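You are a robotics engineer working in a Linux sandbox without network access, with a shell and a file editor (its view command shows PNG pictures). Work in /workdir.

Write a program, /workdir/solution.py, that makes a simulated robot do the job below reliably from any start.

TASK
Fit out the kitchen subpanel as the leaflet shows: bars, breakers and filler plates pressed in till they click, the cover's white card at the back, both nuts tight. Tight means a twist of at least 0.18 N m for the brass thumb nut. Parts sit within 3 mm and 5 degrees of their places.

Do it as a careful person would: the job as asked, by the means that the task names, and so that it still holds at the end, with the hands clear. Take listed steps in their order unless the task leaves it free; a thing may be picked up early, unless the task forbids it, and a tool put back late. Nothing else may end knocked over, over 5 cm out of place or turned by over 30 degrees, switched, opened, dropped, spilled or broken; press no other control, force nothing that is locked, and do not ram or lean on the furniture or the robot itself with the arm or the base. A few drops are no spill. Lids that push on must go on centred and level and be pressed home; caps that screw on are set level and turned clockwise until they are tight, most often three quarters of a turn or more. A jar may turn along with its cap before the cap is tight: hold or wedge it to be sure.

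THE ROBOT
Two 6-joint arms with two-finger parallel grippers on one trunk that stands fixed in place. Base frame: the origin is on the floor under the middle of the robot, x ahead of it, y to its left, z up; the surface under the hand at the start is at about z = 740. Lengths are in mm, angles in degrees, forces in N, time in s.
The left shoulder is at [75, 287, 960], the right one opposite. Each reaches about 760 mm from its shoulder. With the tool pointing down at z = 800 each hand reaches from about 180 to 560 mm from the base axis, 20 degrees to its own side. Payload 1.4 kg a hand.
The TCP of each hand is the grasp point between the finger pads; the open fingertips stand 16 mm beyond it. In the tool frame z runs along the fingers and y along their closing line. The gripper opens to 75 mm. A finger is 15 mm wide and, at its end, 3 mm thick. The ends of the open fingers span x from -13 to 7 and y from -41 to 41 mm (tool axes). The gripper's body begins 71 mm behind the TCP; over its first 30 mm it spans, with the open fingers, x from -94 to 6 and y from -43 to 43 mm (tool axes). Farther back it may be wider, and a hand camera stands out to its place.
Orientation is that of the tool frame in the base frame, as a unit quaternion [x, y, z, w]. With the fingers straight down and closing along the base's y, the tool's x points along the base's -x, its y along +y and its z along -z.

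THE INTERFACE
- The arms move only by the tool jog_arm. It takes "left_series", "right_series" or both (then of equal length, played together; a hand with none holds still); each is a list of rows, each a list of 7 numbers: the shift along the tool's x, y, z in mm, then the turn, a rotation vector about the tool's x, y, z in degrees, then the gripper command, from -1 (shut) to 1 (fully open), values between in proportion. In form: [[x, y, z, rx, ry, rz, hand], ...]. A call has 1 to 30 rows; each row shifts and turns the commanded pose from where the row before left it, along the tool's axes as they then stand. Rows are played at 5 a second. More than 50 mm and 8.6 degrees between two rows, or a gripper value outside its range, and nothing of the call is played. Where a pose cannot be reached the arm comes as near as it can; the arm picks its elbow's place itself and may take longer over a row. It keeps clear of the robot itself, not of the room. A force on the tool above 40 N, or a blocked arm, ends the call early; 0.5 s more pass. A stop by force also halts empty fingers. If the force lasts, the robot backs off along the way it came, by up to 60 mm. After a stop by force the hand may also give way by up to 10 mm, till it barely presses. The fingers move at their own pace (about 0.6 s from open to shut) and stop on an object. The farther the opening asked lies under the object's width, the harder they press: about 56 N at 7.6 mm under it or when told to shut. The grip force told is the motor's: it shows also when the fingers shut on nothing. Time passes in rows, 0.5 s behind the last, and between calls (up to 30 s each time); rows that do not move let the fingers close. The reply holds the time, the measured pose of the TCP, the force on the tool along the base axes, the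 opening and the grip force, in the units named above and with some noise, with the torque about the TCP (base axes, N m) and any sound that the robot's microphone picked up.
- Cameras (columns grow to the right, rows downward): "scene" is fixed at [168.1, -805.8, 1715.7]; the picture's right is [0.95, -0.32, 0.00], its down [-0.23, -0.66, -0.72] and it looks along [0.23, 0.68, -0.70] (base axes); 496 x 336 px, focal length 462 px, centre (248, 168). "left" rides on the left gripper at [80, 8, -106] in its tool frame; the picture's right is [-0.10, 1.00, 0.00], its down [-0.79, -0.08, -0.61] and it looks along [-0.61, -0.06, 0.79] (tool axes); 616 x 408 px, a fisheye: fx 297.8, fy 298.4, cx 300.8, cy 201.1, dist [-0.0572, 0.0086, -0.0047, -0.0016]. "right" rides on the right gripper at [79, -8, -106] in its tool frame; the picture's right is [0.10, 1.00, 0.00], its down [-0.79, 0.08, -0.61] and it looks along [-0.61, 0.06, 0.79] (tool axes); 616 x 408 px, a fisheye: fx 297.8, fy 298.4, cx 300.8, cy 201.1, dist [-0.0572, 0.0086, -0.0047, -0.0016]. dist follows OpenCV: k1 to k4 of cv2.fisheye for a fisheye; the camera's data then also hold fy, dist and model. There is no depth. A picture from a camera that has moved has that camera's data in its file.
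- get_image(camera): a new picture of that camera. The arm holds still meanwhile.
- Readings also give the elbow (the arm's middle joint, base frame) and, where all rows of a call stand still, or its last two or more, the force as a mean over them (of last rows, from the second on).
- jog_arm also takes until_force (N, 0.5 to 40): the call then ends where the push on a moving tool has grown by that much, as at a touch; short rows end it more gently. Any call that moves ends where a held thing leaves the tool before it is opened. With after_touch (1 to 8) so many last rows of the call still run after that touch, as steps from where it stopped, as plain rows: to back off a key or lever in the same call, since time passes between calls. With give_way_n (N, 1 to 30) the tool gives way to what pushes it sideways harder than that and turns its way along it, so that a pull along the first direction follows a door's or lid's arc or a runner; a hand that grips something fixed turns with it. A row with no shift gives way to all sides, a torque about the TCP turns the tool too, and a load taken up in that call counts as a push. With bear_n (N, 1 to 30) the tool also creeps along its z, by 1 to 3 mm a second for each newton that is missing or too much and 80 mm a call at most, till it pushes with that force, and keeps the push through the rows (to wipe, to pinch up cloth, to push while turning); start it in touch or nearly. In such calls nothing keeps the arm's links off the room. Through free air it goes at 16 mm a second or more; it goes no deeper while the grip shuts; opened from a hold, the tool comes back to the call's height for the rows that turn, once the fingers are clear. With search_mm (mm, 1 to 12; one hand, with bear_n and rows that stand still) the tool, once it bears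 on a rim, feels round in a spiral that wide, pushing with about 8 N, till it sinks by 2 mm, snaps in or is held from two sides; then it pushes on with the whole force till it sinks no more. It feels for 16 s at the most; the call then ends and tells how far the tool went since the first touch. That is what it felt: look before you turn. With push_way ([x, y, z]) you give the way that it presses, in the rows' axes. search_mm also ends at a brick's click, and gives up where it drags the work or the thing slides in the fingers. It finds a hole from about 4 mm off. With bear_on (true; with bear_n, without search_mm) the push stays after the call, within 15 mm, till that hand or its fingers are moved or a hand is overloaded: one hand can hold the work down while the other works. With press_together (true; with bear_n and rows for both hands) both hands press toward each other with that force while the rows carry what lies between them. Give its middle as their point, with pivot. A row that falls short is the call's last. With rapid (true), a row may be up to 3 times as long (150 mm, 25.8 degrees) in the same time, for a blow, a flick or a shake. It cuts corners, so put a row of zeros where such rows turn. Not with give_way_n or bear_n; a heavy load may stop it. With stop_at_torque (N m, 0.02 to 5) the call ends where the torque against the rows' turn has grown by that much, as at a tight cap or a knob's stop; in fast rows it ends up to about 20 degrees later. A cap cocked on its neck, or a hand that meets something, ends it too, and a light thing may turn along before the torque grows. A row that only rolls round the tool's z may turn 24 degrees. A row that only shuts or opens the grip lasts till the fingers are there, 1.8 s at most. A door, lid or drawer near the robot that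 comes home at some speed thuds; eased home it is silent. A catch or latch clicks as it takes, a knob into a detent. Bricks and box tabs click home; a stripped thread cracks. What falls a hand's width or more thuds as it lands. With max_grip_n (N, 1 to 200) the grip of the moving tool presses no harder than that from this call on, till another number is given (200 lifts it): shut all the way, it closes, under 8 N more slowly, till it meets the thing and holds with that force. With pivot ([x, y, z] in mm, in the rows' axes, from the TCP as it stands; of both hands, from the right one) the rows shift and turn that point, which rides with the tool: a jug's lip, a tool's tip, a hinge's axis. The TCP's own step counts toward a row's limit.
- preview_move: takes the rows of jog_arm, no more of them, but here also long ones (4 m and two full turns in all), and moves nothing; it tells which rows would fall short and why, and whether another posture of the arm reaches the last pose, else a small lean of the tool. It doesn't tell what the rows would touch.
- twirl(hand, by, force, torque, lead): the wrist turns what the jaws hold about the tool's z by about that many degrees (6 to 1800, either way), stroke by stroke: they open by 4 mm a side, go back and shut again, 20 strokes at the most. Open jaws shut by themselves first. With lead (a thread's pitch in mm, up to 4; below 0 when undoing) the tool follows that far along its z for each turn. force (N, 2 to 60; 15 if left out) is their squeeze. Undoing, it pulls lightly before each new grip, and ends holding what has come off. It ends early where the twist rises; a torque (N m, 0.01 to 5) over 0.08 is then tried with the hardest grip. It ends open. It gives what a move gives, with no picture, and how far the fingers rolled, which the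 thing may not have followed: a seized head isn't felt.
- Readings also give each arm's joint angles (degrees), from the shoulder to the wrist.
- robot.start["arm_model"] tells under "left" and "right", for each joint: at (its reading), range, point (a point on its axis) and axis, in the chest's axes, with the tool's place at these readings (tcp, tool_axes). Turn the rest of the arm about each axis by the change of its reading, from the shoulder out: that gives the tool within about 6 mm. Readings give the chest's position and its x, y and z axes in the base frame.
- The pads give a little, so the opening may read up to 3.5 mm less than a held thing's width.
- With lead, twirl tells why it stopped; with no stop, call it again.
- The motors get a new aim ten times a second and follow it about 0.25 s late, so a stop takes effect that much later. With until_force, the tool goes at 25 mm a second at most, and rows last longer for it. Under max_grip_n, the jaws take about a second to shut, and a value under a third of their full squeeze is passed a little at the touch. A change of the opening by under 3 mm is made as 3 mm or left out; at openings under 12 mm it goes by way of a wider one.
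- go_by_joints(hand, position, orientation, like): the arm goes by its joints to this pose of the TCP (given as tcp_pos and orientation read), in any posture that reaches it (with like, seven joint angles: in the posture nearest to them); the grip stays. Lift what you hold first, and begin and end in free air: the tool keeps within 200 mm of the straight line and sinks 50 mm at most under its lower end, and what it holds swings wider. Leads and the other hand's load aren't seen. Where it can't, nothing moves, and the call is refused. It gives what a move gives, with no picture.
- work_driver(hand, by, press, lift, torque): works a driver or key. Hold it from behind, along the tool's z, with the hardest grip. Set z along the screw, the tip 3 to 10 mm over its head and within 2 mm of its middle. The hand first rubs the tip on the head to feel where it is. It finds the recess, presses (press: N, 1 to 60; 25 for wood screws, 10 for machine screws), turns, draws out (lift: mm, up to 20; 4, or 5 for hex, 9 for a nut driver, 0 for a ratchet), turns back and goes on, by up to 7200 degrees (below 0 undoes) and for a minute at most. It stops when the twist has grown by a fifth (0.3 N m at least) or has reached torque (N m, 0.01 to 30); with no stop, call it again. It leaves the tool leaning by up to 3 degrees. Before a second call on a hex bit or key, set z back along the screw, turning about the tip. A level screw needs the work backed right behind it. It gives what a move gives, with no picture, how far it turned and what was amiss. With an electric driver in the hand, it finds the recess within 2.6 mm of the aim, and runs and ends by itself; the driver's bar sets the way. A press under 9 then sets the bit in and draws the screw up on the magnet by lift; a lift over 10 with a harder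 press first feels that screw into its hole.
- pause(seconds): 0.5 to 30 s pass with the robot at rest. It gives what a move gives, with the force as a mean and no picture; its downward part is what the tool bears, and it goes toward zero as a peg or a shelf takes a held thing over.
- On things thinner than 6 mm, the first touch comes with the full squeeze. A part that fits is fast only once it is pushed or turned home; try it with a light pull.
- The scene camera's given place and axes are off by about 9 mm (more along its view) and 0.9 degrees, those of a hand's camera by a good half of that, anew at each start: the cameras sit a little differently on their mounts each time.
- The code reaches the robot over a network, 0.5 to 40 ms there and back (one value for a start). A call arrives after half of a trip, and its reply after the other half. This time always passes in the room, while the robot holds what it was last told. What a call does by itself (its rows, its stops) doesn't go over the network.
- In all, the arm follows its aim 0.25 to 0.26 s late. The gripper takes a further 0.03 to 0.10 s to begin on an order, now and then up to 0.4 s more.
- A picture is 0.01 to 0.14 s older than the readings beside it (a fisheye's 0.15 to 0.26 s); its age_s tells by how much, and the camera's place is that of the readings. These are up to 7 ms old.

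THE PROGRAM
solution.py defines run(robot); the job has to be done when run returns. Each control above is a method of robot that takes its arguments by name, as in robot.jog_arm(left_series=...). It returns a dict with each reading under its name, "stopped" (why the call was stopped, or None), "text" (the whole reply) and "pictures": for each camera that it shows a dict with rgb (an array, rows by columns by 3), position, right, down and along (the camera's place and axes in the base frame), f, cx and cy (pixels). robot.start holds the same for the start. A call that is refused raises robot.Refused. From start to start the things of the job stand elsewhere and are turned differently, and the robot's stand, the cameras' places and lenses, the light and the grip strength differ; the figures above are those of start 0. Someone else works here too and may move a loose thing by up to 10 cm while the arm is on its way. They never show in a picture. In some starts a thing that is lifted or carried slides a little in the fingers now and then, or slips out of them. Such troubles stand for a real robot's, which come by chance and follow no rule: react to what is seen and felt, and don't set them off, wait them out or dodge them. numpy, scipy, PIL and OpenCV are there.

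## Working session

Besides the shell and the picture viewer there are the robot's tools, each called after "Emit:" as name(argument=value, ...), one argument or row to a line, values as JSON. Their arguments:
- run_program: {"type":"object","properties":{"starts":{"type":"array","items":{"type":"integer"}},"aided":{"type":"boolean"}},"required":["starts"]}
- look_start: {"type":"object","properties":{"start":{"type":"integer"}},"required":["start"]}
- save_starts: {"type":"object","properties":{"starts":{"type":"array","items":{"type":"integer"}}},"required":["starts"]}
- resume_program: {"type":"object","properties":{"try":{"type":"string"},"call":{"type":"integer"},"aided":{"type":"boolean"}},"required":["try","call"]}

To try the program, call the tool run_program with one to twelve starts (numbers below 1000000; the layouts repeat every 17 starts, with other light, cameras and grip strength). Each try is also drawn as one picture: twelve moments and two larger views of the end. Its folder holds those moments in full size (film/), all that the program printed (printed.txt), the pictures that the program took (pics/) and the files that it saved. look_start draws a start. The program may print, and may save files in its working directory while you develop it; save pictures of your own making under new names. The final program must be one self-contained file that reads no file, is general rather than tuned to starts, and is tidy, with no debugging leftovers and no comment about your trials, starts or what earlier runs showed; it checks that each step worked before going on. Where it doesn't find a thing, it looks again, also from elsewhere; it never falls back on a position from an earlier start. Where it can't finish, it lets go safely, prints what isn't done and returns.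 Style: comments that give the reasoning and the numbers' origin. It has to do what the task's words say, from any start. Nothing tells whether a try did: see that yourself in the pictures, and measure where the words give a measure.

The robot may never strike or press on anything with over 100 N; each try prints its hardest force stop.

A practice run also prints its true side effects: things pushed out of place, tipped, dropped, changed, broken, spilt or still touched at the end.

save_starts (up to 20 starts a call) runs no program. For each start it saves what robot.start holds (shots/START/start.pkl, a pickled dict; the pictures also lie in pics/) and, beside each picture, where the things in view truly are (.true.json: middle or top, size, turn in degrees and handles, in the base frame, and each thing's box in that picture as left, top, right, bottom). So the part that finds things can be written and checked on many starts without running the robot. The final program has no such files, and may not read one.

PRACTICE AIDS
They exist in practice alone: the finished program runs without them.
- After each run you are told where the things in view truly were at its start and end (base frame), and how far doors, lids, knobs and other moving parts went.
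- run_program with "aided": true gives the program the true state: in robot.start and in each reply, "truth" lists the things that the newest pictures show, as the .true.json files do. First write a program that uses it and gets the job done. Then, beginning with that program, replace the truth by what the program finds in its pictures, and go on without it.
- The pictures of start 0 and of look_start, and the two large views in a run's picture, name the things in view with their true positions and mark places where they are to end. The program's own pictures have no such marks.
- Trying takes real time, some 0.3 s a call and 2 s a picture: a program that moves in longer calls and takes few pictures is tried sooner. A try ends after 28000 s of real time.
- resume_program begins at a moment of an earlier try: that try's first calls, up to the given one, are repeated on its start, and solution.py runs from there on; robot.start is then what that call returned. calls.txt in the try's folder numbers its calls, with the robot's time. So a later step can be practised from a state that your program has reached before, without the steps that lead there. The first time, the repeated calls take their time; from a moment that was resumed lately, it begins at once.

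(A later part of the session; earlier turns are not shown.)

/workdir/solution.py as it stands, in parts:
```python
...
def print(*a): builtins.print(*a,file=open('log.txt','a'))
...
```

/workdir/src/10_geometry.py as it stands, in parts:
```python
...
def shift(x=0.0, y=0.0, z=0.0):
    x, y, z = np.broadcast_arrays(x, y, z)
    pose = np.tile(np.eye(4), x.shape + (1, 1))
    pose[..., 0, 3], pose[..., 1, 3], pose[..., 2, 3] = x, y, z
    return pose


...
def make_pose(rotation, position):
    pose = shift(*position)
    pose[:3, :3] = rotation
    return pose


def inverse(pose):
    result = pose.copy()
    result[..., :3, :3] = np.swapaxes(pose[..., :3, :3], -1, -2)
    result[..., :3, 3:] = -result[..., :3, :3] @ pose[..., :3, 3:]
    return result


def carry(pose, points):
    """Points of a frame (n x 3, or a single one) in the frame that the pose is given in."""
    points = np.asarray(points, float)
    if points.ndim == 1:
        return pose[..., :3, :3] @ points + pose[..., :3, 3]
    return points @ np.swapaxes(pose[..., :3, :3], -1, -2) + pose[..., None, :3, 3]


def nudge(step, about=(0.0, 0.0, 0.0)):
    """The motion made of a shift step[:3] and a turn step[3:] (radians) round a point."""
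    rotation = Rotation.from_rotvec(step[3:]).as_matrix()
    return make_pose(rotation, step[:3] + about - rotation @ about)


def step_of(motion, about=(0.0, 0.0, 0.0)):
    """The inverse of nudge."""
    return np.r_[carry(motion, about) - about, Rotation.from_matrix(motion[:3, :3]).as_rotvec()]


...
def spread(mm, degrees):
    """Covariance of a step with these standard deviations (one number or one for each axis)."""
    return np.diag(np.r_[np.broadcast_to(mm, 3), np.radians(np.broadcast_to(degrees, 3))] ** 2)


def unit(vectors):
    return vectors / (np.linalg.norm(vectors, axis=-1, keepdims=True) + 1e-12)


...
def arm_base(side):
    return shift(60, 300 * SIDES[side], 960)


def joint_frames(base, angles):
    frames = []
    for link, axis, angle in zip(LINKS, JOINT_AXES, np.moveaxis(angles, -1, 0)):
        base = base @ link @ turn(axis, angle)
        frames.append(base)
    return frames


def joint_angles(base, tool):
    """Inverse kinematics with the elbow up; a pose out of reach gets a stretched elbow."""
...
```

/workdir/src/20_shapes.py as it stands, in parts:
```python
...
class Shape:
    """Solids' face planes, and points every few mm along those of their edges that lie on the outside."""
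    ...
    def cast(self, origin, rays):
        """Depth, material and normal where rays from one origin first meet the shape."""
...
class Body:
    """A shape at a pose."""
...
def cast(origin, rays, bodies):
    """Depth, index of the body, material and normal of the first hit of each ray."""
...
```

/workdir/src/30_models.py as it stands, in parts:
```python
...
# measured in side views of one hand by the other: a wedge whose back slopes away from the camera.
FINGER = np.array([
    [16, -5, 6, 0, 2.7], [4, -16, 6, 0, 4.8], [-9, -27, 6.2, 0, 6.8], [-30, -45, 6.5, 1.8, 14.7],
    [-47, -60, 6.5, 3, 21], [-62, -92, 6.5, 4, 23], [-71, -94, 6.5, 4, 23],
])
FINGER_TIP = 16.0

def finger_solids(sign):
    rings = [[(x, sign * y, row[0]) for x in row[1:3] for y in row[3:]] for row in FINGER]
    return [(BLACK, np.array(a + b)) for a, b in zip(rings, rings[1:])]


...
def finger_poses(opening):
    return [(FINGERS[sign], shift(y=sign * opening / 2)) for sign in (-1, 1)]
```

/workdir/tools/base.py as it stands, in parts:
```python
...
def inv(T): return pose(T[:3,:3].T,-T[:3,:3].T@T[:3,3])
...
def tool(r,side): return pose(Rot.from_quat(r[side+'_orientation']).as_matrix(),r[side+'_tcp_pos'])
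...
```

```bash
cd /workdir/src; python - <<'E'
s=open('30_models.py').read()
a=s.index('FINGER = np.array([');b=s.index('FINGER_TIP')
s=s[:a]+'''FINGER = np.array([
    [15.3, -4.8, 6.0, 0, 2.75], [0.3, -18.2, 6.15, 0, 5.3], [-11.4, -28.5, 6.3, 0.7, 7.25],
    [-29.7, -44.9, 6.45, 1.9, 14.65], [-42.7, -56.5, 6.6, 2.7, 19.9], [-62, -92, 6.6, 4, 23], [-71, -94, 6.6, 4, 23],
])
'''+s[b:]
open('30_models.py','w').write(s)
E
cat > 40_vision.py <<'E'
# ---------------------------------------------------------------------------------------------
# Pictures
# ---------------------------------------------------------------------------------------------

# A colour is told by ln(red / green), ln(blue / green) and ln(brightness), less the bench top's,
# which takes out the camera's tint and exposure. These are the materials' means, measured so.
COLOURS = np.array([
    [0, 0, 0], [0, 0.02, -0.05], [-0.05, 0.17, -1.1], [-0.11, 0.23, -0.28], [-0.09, 0.19, 0.17], [-0.06, 0.16, -0.25],
    [0.4, -0.15, -0.65], [0.12, -0.38, -0.38], [0.75, 0.12, -0.72], [-0.55, -0.23, -0.76], [-0.4, 0.66, -0.55],
    [0.06, -0.9, -0.38],
])
BENCH_COLOUR = np.array([0.13, -0.24, 5.0])  # its usual value, where the estimate starts
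GRIPPER_OUTLINE = np.array([(110, 285), (500, 285), (500, 350), (450, 408), (160, 408), (110, 350)])  # in pixels


def colour_features(image):
    logs = np.log(image + 8)
    return np.dstack([logs[..., 0] - logs[..., 1], logs[..., 2] - logs[..., 1], logs.mean(-1)])


def material_scores(features):
    """Per pixel and material, the log likelihood less that of the likeliest material."""
    scores = np.zeros(features.shape[:2] + (len(COLOURS),), np.float32)
    warm = np.array([0.035, -0.05, -0.2])  # shade is lit by the wood, so it is darker and warmer
    for material in range(WOOD, len(COLOURS)):
        pale = np.append(COLOURS[material, :2] - COLOURS[GREY, :2], 0) * 0.2  # gloss and print wash a colour out
        cover = np.diag([0.03, 0.03, 0.3]) ** 2 + np.outer(warm, warm) + np.outer(pale, pale)
        whiten = np.linalg.inv(np.linalg.cholesky(cover))
        off = cv2.transform(features, np.c_[whiten, -whiten @ COLOURS[material]].astype(np.float32))
        squares = cv2.transform(off * off, np.ones((1, 3), np.float32))
        scores[..., material] = np.log(np.linalg.det(whiten)) - 5 * np.log1p(squares / 7)  # Student's t
    scores[..., 1:] -= scores[..., 1:].max(-1, keepdims=True)
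    return np.maximum(scores, -6).astype(np.float16)


class View:
    """One picture of a hand camera, with what the arm read when it was taken."""

    def __init__(self, picture, arm):
        self.arm, self.opening, self.slack = arm, arm.opening, arm.slack.copy()
        axes = Rotation.from_matrix(np.array([picture["right"], picture["down"], picture["along"]]).T).as_matrix()
        self.read = make_pose(axes, picture["position"]) @ inverse(arm.given_mount)
        self.focal, self.centre = np.array([picture["f"], picture["fy"]]), np.array([picture["cx"], picture["cy"]])
        self.lens = np.append(np.asarray(picture["dist"])[::-1], 1)
        self.image = cv2.GaussianBlur(picture["rgb"].astype(np.float32), (0, 0), 0.6)
        rows, columns = np.indices(self.image.shape[:2])
        clear = (np.hypot(columns - self.centre[0], rows - self.centre[1]) < 290).astype(np.uint8)  # the image circle
        cv2.fillPoly(clear, [GRIPPER_OUTLINE.astype(np.int32)], 0)
        self.clear = cv2.erode(clear, np.ones((7, 7), np.uint8), borderValue=0) > 0
        features = colour_features(self.image)
        arm.learn_bench_colour(features[self.clear][::7])
        self.scores = material_scores(features - arm.bench_colour.astype(np.float32))

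    @property
    def pose(self):
        return self.arm.true_pose(self.read, self.slack) @ self.arm.mount

    def fingers(self):
        """The fingers in the camera's frame."""
        return [Body(shape, inverse(self.arm.mount) @ pose) for shape, pose in finger_poses(self.opening)]

    def project(self, points):
        """Pixels of points in the camera's frame (OpenCV's fisheye model)."""
        radius = np.hypot(points[..., 0], points[..., 1]) + 1e-9
        angle = np.minimum(np.arctan2(radius, points[..., 2]), 1.3)
        return self.centre + self.focal * points[..., :2] * (angle * np.polyval(self.lens, angle**2) / radius)[..., None]

    def rays(self, pixels):
        flat = (pixels - self.centre) / self.focal
        angle = radius = np.linalg.norm(flat, axis=-1, keepdims=True) + 1e-9
        for _ in range(6):
            angle = np.minimum(radius / np.polyval(self.lens, angle**2), 1.3)
        return np.concatenate([flat / radius * np.sin(angle), np.cos(angle)], -1)

    def cells(self, pixels):
        """Row and column indices of pixels, kept inside the picture."""
        cells = np.clip(np.rint(pixels).astype(int), 0, np.array(self.clear.shape[::-1]) - 1)
        return cells[..., 1], cells[..., 0]


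class Edges:
    """The points on a body's edges that a view should show, with the materials on either side.

    The body and the others, which hide it or lie behind it, are given in the camera's frame.
    """

    def __init__(self, view, body, others, most=400):
        shape, rotation = body.shape, body.pose[:3, :3]
        points = carry(body.pose, shape.points)
        facing = np.einsum("nki,ni->nk", shape.normals @ rotation.T, points) < 0
        smooth = facing.all(1) & (np.einsum("ni,ni->n", *shape.normals.transpose(1, 0, 2)) > 0.6)
        pixels = view.project(points)
        chosen = np.flatnonzero(facing.any(1) & ~smooth & view.clear[view.cells(pixels)])
        chosen = np.random.default_rng(0).permutation(chosen)[: 2 * most]
        points, pixels, depth = points[chosen], pixels[chosen], np.linalg.norm(points[chosen], axis=1)
        run = view.project(points + shape.tangents[chosen] @ rotation.T) - pixels
        across = unit(run[:, ::-1] * (-1, 1))
        # Rays just beside the edge tell whether it shows; those 2 px off, whether another edge blurs it.
        beside = view.rays(pixels + np.array([-2.2, -0.4, 0.4, 2.2])[:, None, None] * across)
        hit, index, material, normal = (
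            values.reshape(4, len(chosen), *values.shape[1:])
            for values in cast(np.zeros(3), beside.reshape(-1, 3), [body, *others])
        )
        alike = (material[1:] == material[:-1]) & (index[1:] == index[:-1])
        alike &= (np.sum(normal[1:] * normal[:-1], -1) > 0.6) | (index[1:] < 0)
        shown = ((index[1:3] == 0) & (np.abs(hit[1:3] - depth) < 4)).any(0) & (hit[1:3].min(0) > depth - 4)
        shown &= ~alike[1] | (np.abs(hit[1] - hit[2]) > 5)
        shown &= np.linalg.norm(run, axis=1) * depth / view.focal[0] > 0.3  # not seen end on
        self.view, self.samples, self.pixels, self.across = view, chosen[shown], pixels[shown], across[shown]
        self.materials, self.depth, points = material[1:3, shown], depth[shown], points[shown]
        self.trust = np.where((alike[0] & alike[2])[shown], 1.0, 0.35)
        self.trust *= np.where(self.materials[0] == self.materials[1], 0.4, 1.0)  # told by shading alone
        self.line = np.unique(shape.ends[self.samples] @ (10000, 1), return_inverse=True)[1]
        # Pixels across the edge for each mm of shift and radian of turn round the body's middle.
        self.pull = np.stack([((view.project(points + 0.01 * axis) - self.pixels) * self.across).sum(1)
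                              for axis in rotation.T], 1) / 0.01
        self.jacobian = np.hstack([self.pull, np.cross(shape.points[self.samples] - shape.middle, self.pull)])

    def scan(self, reach):
        """Offsets across the edges, every half pixel, how edge-like (0 to 1) each is, and its exact place."""
        offsets = np.arange(-reach - 1, reach + 1.1, 0.5)
        line = self.pixels[:, None] + offsets[:, None] * self.across[:, None]
        along = self.across[:, None, ::-1] * (-1, 1)
        colours = sum(cv2.remap(self.view.image, (line + k * along).astype(np.float32), None, cv2.INTER_LINEAR,
                                borderMode=cv2.BORDER_REPLICATE) for k in (-1, 0, 1)) / 3
        slope = np.linalg.norm(colours[:, 2:] - colours[:, :-2], axis=2)
        before, slope, after = slope[:, :-2], slope[:, 1:-1], slope[:, 2:]
        offsets, line = offsets[2:-2], line[:, 2:-2]
        places = offsets + 0.25 * (before - after) / np.minimum(before - 2 * slope + after, -1e-6)
        strength = slope**2 / (slope**2 + 50) * ((slope >= before) & (slope > after))  # grain gives slopes up to 4
        fit = [[self.view.scores[(*self.view.cells(line + side * self.across[:, None]), material[:, None])]
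                .astype(np.float32) for material in self.materials] for side in (-2, 2)]
        right_way = fit[0][0] + fit[1][1] - fit[0][1] - fit[1][0]
        strength *= np.exp(0.17 * (fit[0][0] + fit[1][1]) + 0.3 * np.clip(right_way, -3, 0))
        return offsets, strength, places


def search_step(edges, offsets, strength, mean, cover):
    """The step that lays the most edge points on edges, by sampling ever closer round the best."""
    random = np.random.default_rng(1)
    root, weight = np.linalg.cholesky(cover), edges.trust * min(0.5, 120 / edges.trust.sum())
    base, pixels = edges.jacobian @ mean, edges.jacobian @ root
    centre, scatter = np.zeros(6), 1.4 * np.eye(6)
    for _ in range(7):
        blur = max(0.7, 0.25 * np.sqrt(np.mean(np.sum((pixels @ scatter) ** 2, 1))))
        table = (strength[:, :, None] * np.exp(-0.5 * ((offsets - offsets[:, None]) / blur) ** 2).astype(np.float32)).max(1) \
            if False else blur_peaks(strength, blur)
        trials = centre + random.standard_normal((500, 6)) @ scatter.T
        trials[0] = centre
        columns = np.clip(np.rint((base + trials @ pixels.T - offsets[0]) * 2).astype(int), 0, len(offsets) - 1)
        worth = table[np.arange(len(base)), columns] @ weight - 0.25 * np.sum(trials**2, 1)
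        best = trials[np.argsort(-worth)[:20]]
        centre, scatter = best.mean(0), np.linalg.cholesky(1.5 * np.cov(best.T) + 1e-6 * np.eye(6))
    return mean + root @ centre


def blur_peaks(strength, blur):
    """Each peak widened to a tent of its own height, falling to nothing over about 2.5 blurs."""
    table, fall = strength.copy(), np.exp(-0.35 / blur)
    for k in range(1, table.shape[1]):
        np.maximum(table[:, k], fall * table[:, k - 1], out=table[:, k])
        np.maximum(table[:, -k - 1], fall * table[:, -k], out=table[:, -k - 1])
    return table


class Fit:
    """A body laid onto the edges of a picture, starting from a pose whose error has a known covariance.

    step is the correction in the body's frame; information and pull are the normal equations that
    the picture adds; match is the share of the expected edges that were found, and size their number.
    """

    def __init__(self, view, body, others, cover, sift=None):
        self.step, self.match, self.size = np.zeros(6), 0.0, 0.0
        self.information, self.pull = np.zeros((6, 6)), np.zeros(6)
        stiffness, doubt = np.linalg.inv(cover), cover
        for _ in range(4):
            edges = Edges(view, Body(body.shape, body.pose @ nudge(self.step, body.shape.middle)), others)
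            if sift:
                edges.trust *= sift(edges)
            if edges.trust.sum() < 4:
                self.match = self.size = 0.0
                return
            scatter = np.sqrt(np.einsum("ni,ij,nj->n", edges.jacobian, doubt, edges.jacobian))
            offsets, strength, places = edges.scan(int(np.clip(3 * np.percentile(scatter, 80) + 2, 4, 26)))
            step = np.zeros(6)
            if np.percentile(scatter, 80) > 1.0:
                step = search_step(edges, offsets, strength, step, doubt)
            step = self.refine(edges, strength, places, step, stiffness)
            self.step = step_of(nudge(self.step) @ nudge(step))
            self.edges = edges
            if np.percentile(np.abs(edges.jacobian @ step), 90) < 1.0:
                break
            doubt = np.linalg.inv(stiffness + self.information / 30)
        self.surprise = self.step @ stiffness @ self.step

    def refine(self, edges, strength, places, step, stiffness):
        jacobian, rows = edges.jacobian, np.arange(len(strength))
        # The points of one edge share its error (0.2 px, and 0.2 mm in the model), so an edge counts as two.
        variance = 0.2**2 + (0.2 * edges.view.focal[0] / edges.depth) ** 2
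        for width in (1.6, 1.2, 0.9, 0.7, 0.6, 0.6):
            off = places - (jacobian @ step)[:, None]
            nearest = (strength / (1 + (off / width / 1.5) ** 2)).argmax(1)
            found, off = strength[rows, nearest], off[rows, nearest]
            weight = edges.trust * found / (1 + (off / width) ** 2) ** 2
            weight /= 0.3**2 + variance * np.bincount(edges.line, weight)[edges.line] / 2
            self.information = jacobian.T @ (jacobian * weight[:, None])
            self.pull = jacobian.T @ (weight * off) + self.information @ (self.step + step)
            step = np.linalg.solve(self.information + stiffness, self.pull) - self.step
        self.size = edges.trust.sum()
        self.match = edges.trust @ (found / (1 + (off / 1.2) ** 4)) / self.size
        self.off, self.weight = off, weight
        return step


E
python - <<'E'
s=open('/workdir/src/40_vision.py').read()
a=s.index("        table = (strength[:, :, None]");b=s.index("        trials = centre")
s=s[:a]+"        table = blur_peaks(strength, blur)\n"+s[b:]
open('/workdir/src/40_vision.py','w').write(s)
E
cat > 50_belief.py <<'E'
# ---------------------------------------------------------------------------------------------
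# What is known: one Kalman filter over the arms' errors and the poses of all things
# ---------------------------------------------------------------------------------------------


class Belief:
    """Joint covariance of its members' errors. Each member keeps its own estimate and can correct it."""

    def __init__(self):
        self.cover, self.members = np.zeros((0, 0)), []

    def join(self, member, cover):
        member.block = slice(len(self.cover), len(self.cover) + len(cover))
        self.cover = np.pad(self.cover, (0, len(cover)))
        self.cover[member.block, member.block] = cover
        self.members.append(member)

    def rows(self, member, matrix):
        """A matrix over one member's errors, widened to all errors."""
        wide = np.zeros((len(matrix), len(self.cover)))
        wide[:, member.block] = matrix
        return wide

    def redefine(self, member, rows, noise):
        """The member's errors become these combinations of all errors, plus new noise."""
        self.cover[member.block] = rows @ self.cover
        self.cover[:, member.block] = self.cover @ rows.T
        self.loosen(member, noise)

    def loosen(self, member, noise):
        self.cover[member.block, member.block] += noise

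    def doubt(self, rows):
        return rows @ self.cover @ rows.T

    def update(self, rows, information, pull):
        """Take in a measurement of rows @ errors, given by its normal equations."""
        shared = self.cover @ rows.T
        gain = shared @ np.linalg.inv(np.eye(len(rows)) + information @ rows @ shared)
        self.cover -= gain @ information @ shared.T
        self.cover = (self.cover + self.cover.T) / 2
        correction = gain @ pull
        for member in self.members:
            member.correct(correction[member.block])

    def measure(self, rows, values, deviations):
        information = np.diag(1 / np.broadcast_to(deviations, len(rows)) ** 2)
        self.update(rows, information, information @ values)


class Thing:
    """A thing of the job. It rests in the room, or rides on a parent: an arm or another thing."""

    def __init__(self, belief, name, shape):
        self.belief, self.name, self.shape = belief, name, shape
        self.parent, self.local = None, None  # no pose until it is found
        belief.join(self, np.eye(6))

    @property
    def pose(self):
        return self.local if self.parent is None else self.parent.pose @ self.local

    @property
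    def middle(self):
        return carry(self.pose, self.shape.middle)

    def correct(self, step):
        if self.local is not None:
            self.local = self.local @ nudge(step, self.shape.middle)

    def twist_map(self, about):
        return twist_map(self.pose @ shift(*self.shape.middle), about)

    def twist_rows(self, about):
        """How the errors move the thing, as a step round a base point."""
        rows = self.belief.rows(self, self.twist_map(about))
        return rows if self.parent is None else rows + self.parent.twist_rows(about)

    def rows_from(self, other):
        """How the errors move the thing, in its own frame, as seen from an arm or another thing."""
        middle = self.middle
        rows = self.twist_rows(middle) - (0 if other is None else other.twist_rows(middle))
        return np.linalg.solve(self.twist_map(middle), rows)

    def put(self, local, parent, cover):
        """Start anew from this pose."""
        self.local, self.parent = local, parent
        self.belief.redefine(self, self.belief.rows(self, np.zeros((6, 6))), cover)

    def hand_over(self, parent, noise):
        """From now on it rides on another parent (None: it rests)."""
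        self.belief.redefine(self, self.rows_from(parent), noise)
        self.local = self.pose if parent is None else inverse(parent.pose) @ self.pose
        self.parent = parent

    def lay(self, up, height):
        """It is known to lie flat, with this axis of its own up and its middle at that height."""
        rows, up = self.twist_rows(self.middle), self.pose[:3, :3] @ up
        self.belief.measure(rows[2:5], [height - self.middle[Z], up[Y], -up[X]], [0.15, 0.001, 0.001])


E
cat > 60_arm.py <<'E'
# ---------------------------------------------------------------------------------------------
# The arms
# ---------------------------------------------------------------------------------------------

# The motors' readings miss the true joint angles by an offset, by sag under gravity and by play in
# the gears. The sizes come from fitting this model to camera poses seen in pictures.
BACKLASH = np.array([0.15, 0.04, 0.06, 0.1, 0.08, 0.4])  # degrees that a joint trails its motor
PLAY = np.array([0.1, 0.05, 0.06, 0.1, 0.1, 0.25])  # what is left of the play, degrees
LINK_MASSES = (0.0, 1.2, 1.0, 0.35, 0.35, 0.7)  # kg, rough: they only scale the sag
LINK_MIDDLES = ((0, 0, 0), (0, 0, 132), (122, 0, 30), (0, 0, 0), (0, 0, 0), (-4, 0, -56))
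OFFSETS, LOOSE, SAG, BASE, TIP = slice(0, 6), slice(6, 12), slice(12, 18), slice(18, 24), slice(24, 27)


class Arm:
    """One arm: its errors as far as they are known, and its moves, given as true poses of the tool."""

    def __init__(self, robot, side, belief):
        self.robot, self.side, self.belief, self.base = robot, side, belief, arm_base(side)
        s = SIDES[side]  # the camera's place in the tool frame, from the robot's description
        axes = [[-0.0975 * s, -0.787, -0.6093], [0.9952, -0.0777 * s, -0.0592 * s], [-0.0008 * s, -0.612, 0.7908]]
        self.mount = self.given_mount = make_pose(Rotation.from_matrix(axes).as_matrix(), (79.6, 7.9 * s, -105.7))
        self.bench_colour, self.pictures_taken = BENCH_COLOUR.copy(), 0
        self.errors, self.slack, self.held, self.grip = np.zeros(27), np.zeros(6), None, 1.0
        self.errors[SAG][3] = 0.8
        belief.join(self, np.diag(np.r_[
            [0.8, 1.0, 1.0, 2.5, 2.0, 3.5], PLAY, [0.001, 0.05, 0.15, 0.4, 0.4, 0.001],
            [9, 6, 7], np.radians([0.25, 0.3, 0.001]), [0.7, 0.7, 0.7]] ** 2))
        self.angles = None
        self.take_reading(robot.start)

    # ----- where it truly is

    def torques(self, frames):
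        """Gravity's torque on each joint, N m."""
        weights = [(carry(frame, middle), mass) for frame, middle, mass in zip(frames, LINK_MIDDLES, LINK_MASSES)]
        return np.array([
            sum(np.cross(point - frame[:3, 3], (0, 0, -9.81e-3 * mass)) for point, mass in weights[k:]) @ frame[:3, axis]
            for k, (frame, axis) in enumerate(zip(frames, JOINT_AXES))])

    def true_pose(self, read, slack):
        angles, errors = joint_angles(self.base, read), self.errors
        sag = errors[SAG] * self.torques(joint_frames(self.base, angles))
        angles = angles + errors[OFFSETS] + errors[LOOSE] + sag - BACKLASH * slack
        return joint_frames(self.base @ nudge(errors[BASE]), angles)[-1] @ FLANGE @ shift(*errors[TIP])

    @property
    def pose(self):
        if self.known_pose is None:
            self.known_pose = self.true_pose(self.read, self.slack)
        return self.known_pose

    def correct(self, step):
        self.errors += step
        self.known_pose = None

    def twist_rows(self, about):
        frames = joint_frames(self.base, self.angles + self.errors[OFFSETS])
        joints = np.radians([twist_map(frame, about)[:, 3 + axis] for frame, axis in zip(frames, JOINT_AXES)]).T
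        return self.belief.rows(self, np.hstack([
            joints, joints, joints * self.torques(frames), twist_map(self.base, about), twist_map(self.pose, about)[:, :3]]))

    def take_reading(self, reply):
        self.read = make_pose(Rotation.from_quat(reply[self.side + "_orientation"]).as_matrix(), reply[self.side + "_tcp_pos"])
        self.opening, self.force = reply[self.side + "_grip_width"], np.array(reply[self.side + "_ft_force"])
        self.reply = reply
        self.pass_through(joint_angles(self.base, self.read))

    def pass_through(self, angles):
        """A joint that has moved trails its motor, its play is drawn anew, and the model drifts a little."""
        if self.angles is not None:
            moved = angles - self.angles
            self.slack = np.clip(self.slack + moved / np.maximum(BACKLASH, 0.15), -1, 1)
            keep, noise = np.ones(len(self.errors)), np.zeros(len(self.errors))
            keep[LOOSE] = 0.95 * np.exp(-np.abs(moved) / 1.5)
            noise[LOOSE] = PLAY**2 * (1 - keep[LOOSE] ** 2)
            noise[OFFSETS] = 0.005**2 * np.abs(moved)
            self.errors *= keep
            self.belief.redefine(self, self.belief.rows(self, np.diag(keep)), np.diag(noise))
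        self.angles, self.known_pose = angles, None

    def reading_for(self, pose):
        """What the motors have to read for the tool to be truly at this pose."""
        read = pose @ inverse(self.pose) @ self.read
        for _ in range(3):
            slack = np.clip(self.slack + (joint_angles(self.base, read) - self.angles) / np.maximum(BACKLASH, 0.15), -1, 1)
            read = read @ inverse(self.true_pose(read, slack)) @ pose
        return read

    def motor_angles(self, poses):
        """The same as joint angles, roughly (to half a degree) but for many poses at once."""
        return joint_angles(self.base @ nudge(self.errors[BASE]), poses) - self.errors[OFFSETS]

    # ----- its camera

    def learn_bench_colour(self, features):
        """The bench fills much of every picture: follow the commonest colour near the last estimate."""
        colour = self.bench_colour
        for _ in range(4):
            bench = features[(np.abs(features - colour) < (0.06, 0.06, 1.0)).all(1)]
            if len(bench) < 1500:
                return
            colour = np.append(np.median(bench[:, :2], 0), np.percentile(bench[:, 2], 60))
        self.pictures_taken += 1
        self.bench_colour += (colour - self.bench_colour) / min(self.pictures_taken, 8)

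    def picture(self):
        return View(self.robot.get_image(camera=self.side)["pictures"][self.side], self)

    def find_mount(self, views):
        """The camera sits some 4 mm and 0.3 degrees off its given place; the fingers' outline tells how."""
        half = views[0].opening / 2
        shape = Shape([(stuff, corners + (0, sign * half, 0)) for sign in (-1, 1) for stuff, corners in finger_solids(sign)], 1.5)
        rows = np.linalg.inv(twist_map(shift(*shape.middle), self.mount[:3, 3]))
        cover = rows @ spread(3.7, 0.3) @ rows.T

        def outline(edges):
            points = shape.points[edges.samples]
            return (edges.materials == ANY).any(0) & (points[:, Z] > np.where(points[:, X] > 0, -42, -29))

        body = Body(shape, inverse(self.given_mount))
        best = max((Fit(view, body, [], cover, outline) for view in views), key=lambda fit: fit.match * fit.size)
        body.pose = body.pose @ nudge(best.step, shape.middle)
        fits = [Fit(view, body, [], cover / 100, outline) for view in views]
        stiffness = np.linalg.inv(cover)
        step = np.linalg.solve(stiffness + sum(fit.information for fit in fits),
                               sum(fit.pull for fit in fits) - stiffness @ best.step)
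        self.mount = inverse(body.pose @ nudge(step, shape.middle))
        return best.match

    # ----- its moves

    def play(self, path, **options):
        """Play poses, as the motors read them, one to a row. Tells whether all were played."""
        path = [self.read, *path]
        steps = [step_of(inverse(a) @ b) for a, b in zip(path, path[1:])]
        rows = [[*step[:3].tolist(), *np.degrees(step[3:]).tolist(), self.grip] for step in steps]
        for first in range(0, len(rows), 30):
            self.take_reading(self.robot.jog_arm(**{self.side + "_series": rows[first:first + 30]}, **options))
            if self.reply["stopped"]:
                return False
        return True

    @staticmethod
    def between(start, end, mm=40.0, degrees=7.0):
        """Poses on the straight way, no farther apart than that."""
        step = step_of(inverse(start) @ end)
        count = int(max(np.linalg.norm(step[:3]) / mm, np.degrees(np.linalg.norm(step[3:])) / degrees)) + 1
        return [start @ nudge(step * (k + 1) / count) for k in range(count)]

    def line(self, pose, mm=25.0, **options):
        path = self.between(self.read, self.reading_for(pose), mm)
        return self.play(path + path[-1:], **options)  # a still row, since pictures are a quarter second old

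    def swing(self, pose):
        """Move with all joints turning evenly, which stays within reach wherever both ends are."""
        start, end = self.angles, joint_angles(self.base, self.reading_for(pose))
        for count in itertools.count(1):
            path = joint_frames(self.base, np.linspace(start, end, count + 1))[-1] @ FLANGE
            if all(np.less(gap(a, b), (45, 8)).all() for a, b in zip(path, path[1:])):
                return self.play([*path[1:], path[-1]])

    def set_opening(self, opening, **options):
        self.grip = float(np.clip(opening / 37.5 - 1, -1, 1))
        return self.play([self.read] * 3, **options)


E
cat > ../tools/mk.sh <<'E'
#!/bin/bash
# concatenates the source modules into tools/sol.py
cat /workdir/src/[0-9]*.py > /workdir/tools/sol.py
E
chmod +x ../tools/mk.sh; ../tools/mk.sh; cd ../tools; cat > t7.py <<'E'
from sol import *
import base,time,pickle
np.set_printoptions(precision=2,suppress=True,linewidth=170)
class R: pass
g,ms=pickle.load(open('/workdir/v/finger.pkl','rb'))
for s in range(17):
    r=R();r.start=base.start(s)
    for side in SIDES:
        a=Arm(r,side,Belief());t=time.time();v=View(r.start['pictures'][side],a);t1=time.time();m=a.find_mount([v])
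        st=step_of(inverse(a.given_mount)@a.mount);st[3:]*=57.3
        print(s,side[0],'%.2f'%m,st,st-ms[s,side],'%.2f %.2f'%(t1-t,time.time()-t1),a.bench_colour)
E
python t7.py
```

```text
0 l 0.87 [-1.42  2.77  4.01 -0.1   0.07 -0.26] [-0.08 -0.48 -0.67  0.1   0.01  0.04] 0.07 0.06 [ 0.14 -0.18  5.28]
0 r 0.91 [ 0.93  5.18 -5.08  0.01  0.15  0.21] [ 0.25 -0.59 -0.61  0.04 -0.06 -0.  ] 0.05 0.05 [ 0.11 -0.2   5.2 ]
1 l 0.82 [ 0.78 -0.82 -7.75 -0.05 -0.06 -0.43] [-0.17 -0.66 -0.68 -0.03  0.03 -0.01] 0.05 0.04 [ 0.12 -0.2   5.1 ]
1 r 0.97 [-1.34 -0.83  7.3   0.14 -0.05  0.31] [ 0.19 -0.66 -0.6   0.01 -0.03  0.04] 0.05 0.06 [ 0.2  -0.25  5.18]
2 l 0.90 [-0.98 -1.22  1.73 -0.13  0.08  0.32] [ 0.02 -2.52  4.01 -0.29 -0.5  -0.72] 0.05 0.05 [ 0.16 -0.24  5.08]
2 r 0.94 [ 6.22 -1.51 -2.41 -0.28  0.22  0.34] [ 0.43 -0.45 -0.63  0.08 -0.12  0.06] 0.05 0.05 [ 0.17 -0.26  5.28]
3 l 0.76 [ 7.65 -3.41 -1.32  0.42  0.29  0.18] [ 0.18 -0.76 -0.79 -0.07 -0.09  0.04] 0.05 0.05 [ 0.16 -0.24  5.1 ]
3 r 0.96 [ 0.76 -6.09 -1.4   0.03  0.39  0.39] [ 0.44 -0.52 -0.6   0.09 -0.12  0.04] 0.05 0.04 [ 0.14 -0.23  5.23]
4 l 0.87 [ 0.92 -0.73 -2.25 -0.04 -0.1  -0.12] [-0.07 -0.61 -0.59  0.03 -0.01  0.03] 0.04 0.04 [ 0.16 -0.22  5.07]
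4 r 0.91 [-2.55 -2.16 -1.47  0.24  0.26  0.66] [ 0.15 -0.72 -0.79 -0.05 -0.03 -0.04] 0.05 0.05 [ 0.17 -0.22  5.05]
5 l 0.83 [ 1.2  -2.72 -3.65 -0.04 -0.09 -0.18] [ 0.32 -0.76 -0.66 -0.05 -0.13  0.11] 0.05 0.04 [ 0.1  -0.24  4.69]
5 r 0.92 [-1.28 -3.44 -3.31  0.04 -0.14  0.44] [-1.05 -0.59 -0.71  0.03  0.4  -0.14] 0.04 0.05 [ 0.15 -0.29  5.2 ]
6 l 0.90 [ 1.64 -3.26  1.09  0.02  0.16 -0.09] [ 0.04 -0.41 -0.71  0.12 -0.04 -0.01] 0.05 0.05 [ 0.13 -0.21  5.05]
6 r 0.95 [ 2.45 -4.71 -4.73  0.05  0.2  -0.04] [ 0.32 -0.6  -0.74  0.01 -0.08  0.02] 0.04 0.04 [ 0.16 -0.22  5.13]
7 l 0.96 [ 4.36  0.35 -9.87 -0.02  0.25 -0.08] [ 0.04 -0.58 -0.76  0.02 -0.06 -0.04] 0.05 0.04 [ 0.18 -0.23  5.13]
7 r 0.96 [5.42 2.5  3.57 0.14 0.28 0.24] [ 0.34 -0.74 -0.74 -0.07 -0.1  -0.01] 0.04 0.05 [ 0.16 -0.21  5.16]
8 l 0.85 [-9.82 -3.53  0.99  0.03 -0.11  0.37] [ 0.01 -0.64 -0.76 -0.01 -0.04  0.01] 0.05 0.06 [ 0.14 -0.22  5.04]
8 r 0.95 [ 1.69 -2.83  0.57 -0.01  0.31  0.61] [ 0.38 -0.46 -0.7   0.11 -0.11  0.01] 0.04 0.05 [ 0.07 -0.23  5.09]
9 l 0.94 [-3.07  4.04 -2.33  0.16 -0.06 -0.03] [-0.23 -0.69 -0.69 -0.02  0.04 -0.05] 0.05 0.05 [ 0.18 -0.26  5.23]
9 r 0.91 [ 2.47 -0.38 -8.06  0.04  0.17  0.02] [-0.33 -0.58 -0.71  0.03  0.15 -0.08] 0.04 0.04 [ 0.17 -0.24  5.21]
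10 l 0.81 [ 4.7  -2.78  2.38  0.05  0.23  0.14] [ 0.07 -0.47 -0.56  0.11 -0.06 -0.02] 0.04 0.05 [ 0.11 -0.16  5.29]
10 r 0.97 [ 0.74 -4.8   2.97  0.35  0.01 -0.21] [ 0.13 -0.74 -0.65 -0.04 -0.02  0.01] 0.04 0.05 [ 0.13 -0.17  5.21]
11 l 0.86 [-0.34 -1.57 -7.47  0.4   0.1   0.52] [ 0.2  -0.74 -0.66 -0.03 -0.09  0.04] 0.04 0.04 [ 0.15 -0.27  5.19]
11 r 0.94 [ 1.62 -0.61  3.7  -0.36  0.15  0.32] [ 0.14 -0.21 -0.7   0.22 -0.02  0.01] 0.04 0.06 [ 0.12 -0.22  5.15]
12 l 0.76 [ 5.31  3.26  1.42  0.03  0.04 -0.2 ] [ 0.15 -0.47 -0.46  0.12 -0.08  0.07] 0.05 0.06 [ 0.15 -0.2   5.23]
12 r 0.92 [-1.49  5.39  1.51 -0.16 -0.18 -0.33] [ 0.16 -0.39 -0.54  0.16 -0.03  0.05] 0.05 0.05 [ 0.16 -0.18  5.23]
13 l 0.85 [-2.37  3.47 -1.1   0.07  0.05  0.3 ] [-0.02 -0.77 -0.51 -0.04 -0.04 -0.05] 0.04 0.05 [ 0.21 -0.28  5.16]
13 r 0.83 [-0.98 -4.95  7.71  0.03 -0.11 -0.17] [ 0.05 -0.5  -0.59  0.1   0.02  0.02] 0.04 0.05 [ 0.13 -0.24  5.  ]
14 l 0.87 [-2.37  3.88  1.68 -0.05  0.07  0.39] [-0.08 -0.46 -1.01  0.03  0.01  0.01] 0.04 0.05 [ 0.11 -0.21  5.02]
14 r 0.94 [ 0.09  2.88 11.6   0.01 -0.07 -0.27] [-0.62 -2.77  4.59 -0.16 -0.24 -0.9 ] 0.04 0.07 [ 0.16 -0.23  5.03]
15 l 0.80 [ 2.59  4.74 -2.11 -0.    0.12  0.32] [-0.01 -0.44 -0.5   0.14 -0.03  0.  ] 0.04 0.05 [ 0.1  -0.2   5.17]
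15 r 0.97 [-0.86 -1.83  3.15 -0.04 -0.15 -0.01] [ 0.08 -0.55 -0.78  0.02 -0.    0.01] 0.05 0.05 [ 0.13 -0.21  5.06]
16 l 0.77 [-0.51  2.43  3.94  0.01  0.13 -0.04] [-0.07 -0.52 -0.55  0.08 -0.02 -0.05] 0.05 0.06 [ 0.16 -0.27  5.19]
16 r 0.89 [-2.51 -4.42 -4.02 -0.18 -0.13  0.09] [ 0.06 -0.27 -0.73  0.18  0.02  0.03] 0.04 0.05 [ 0.17 -0.28  4.9 ]
```

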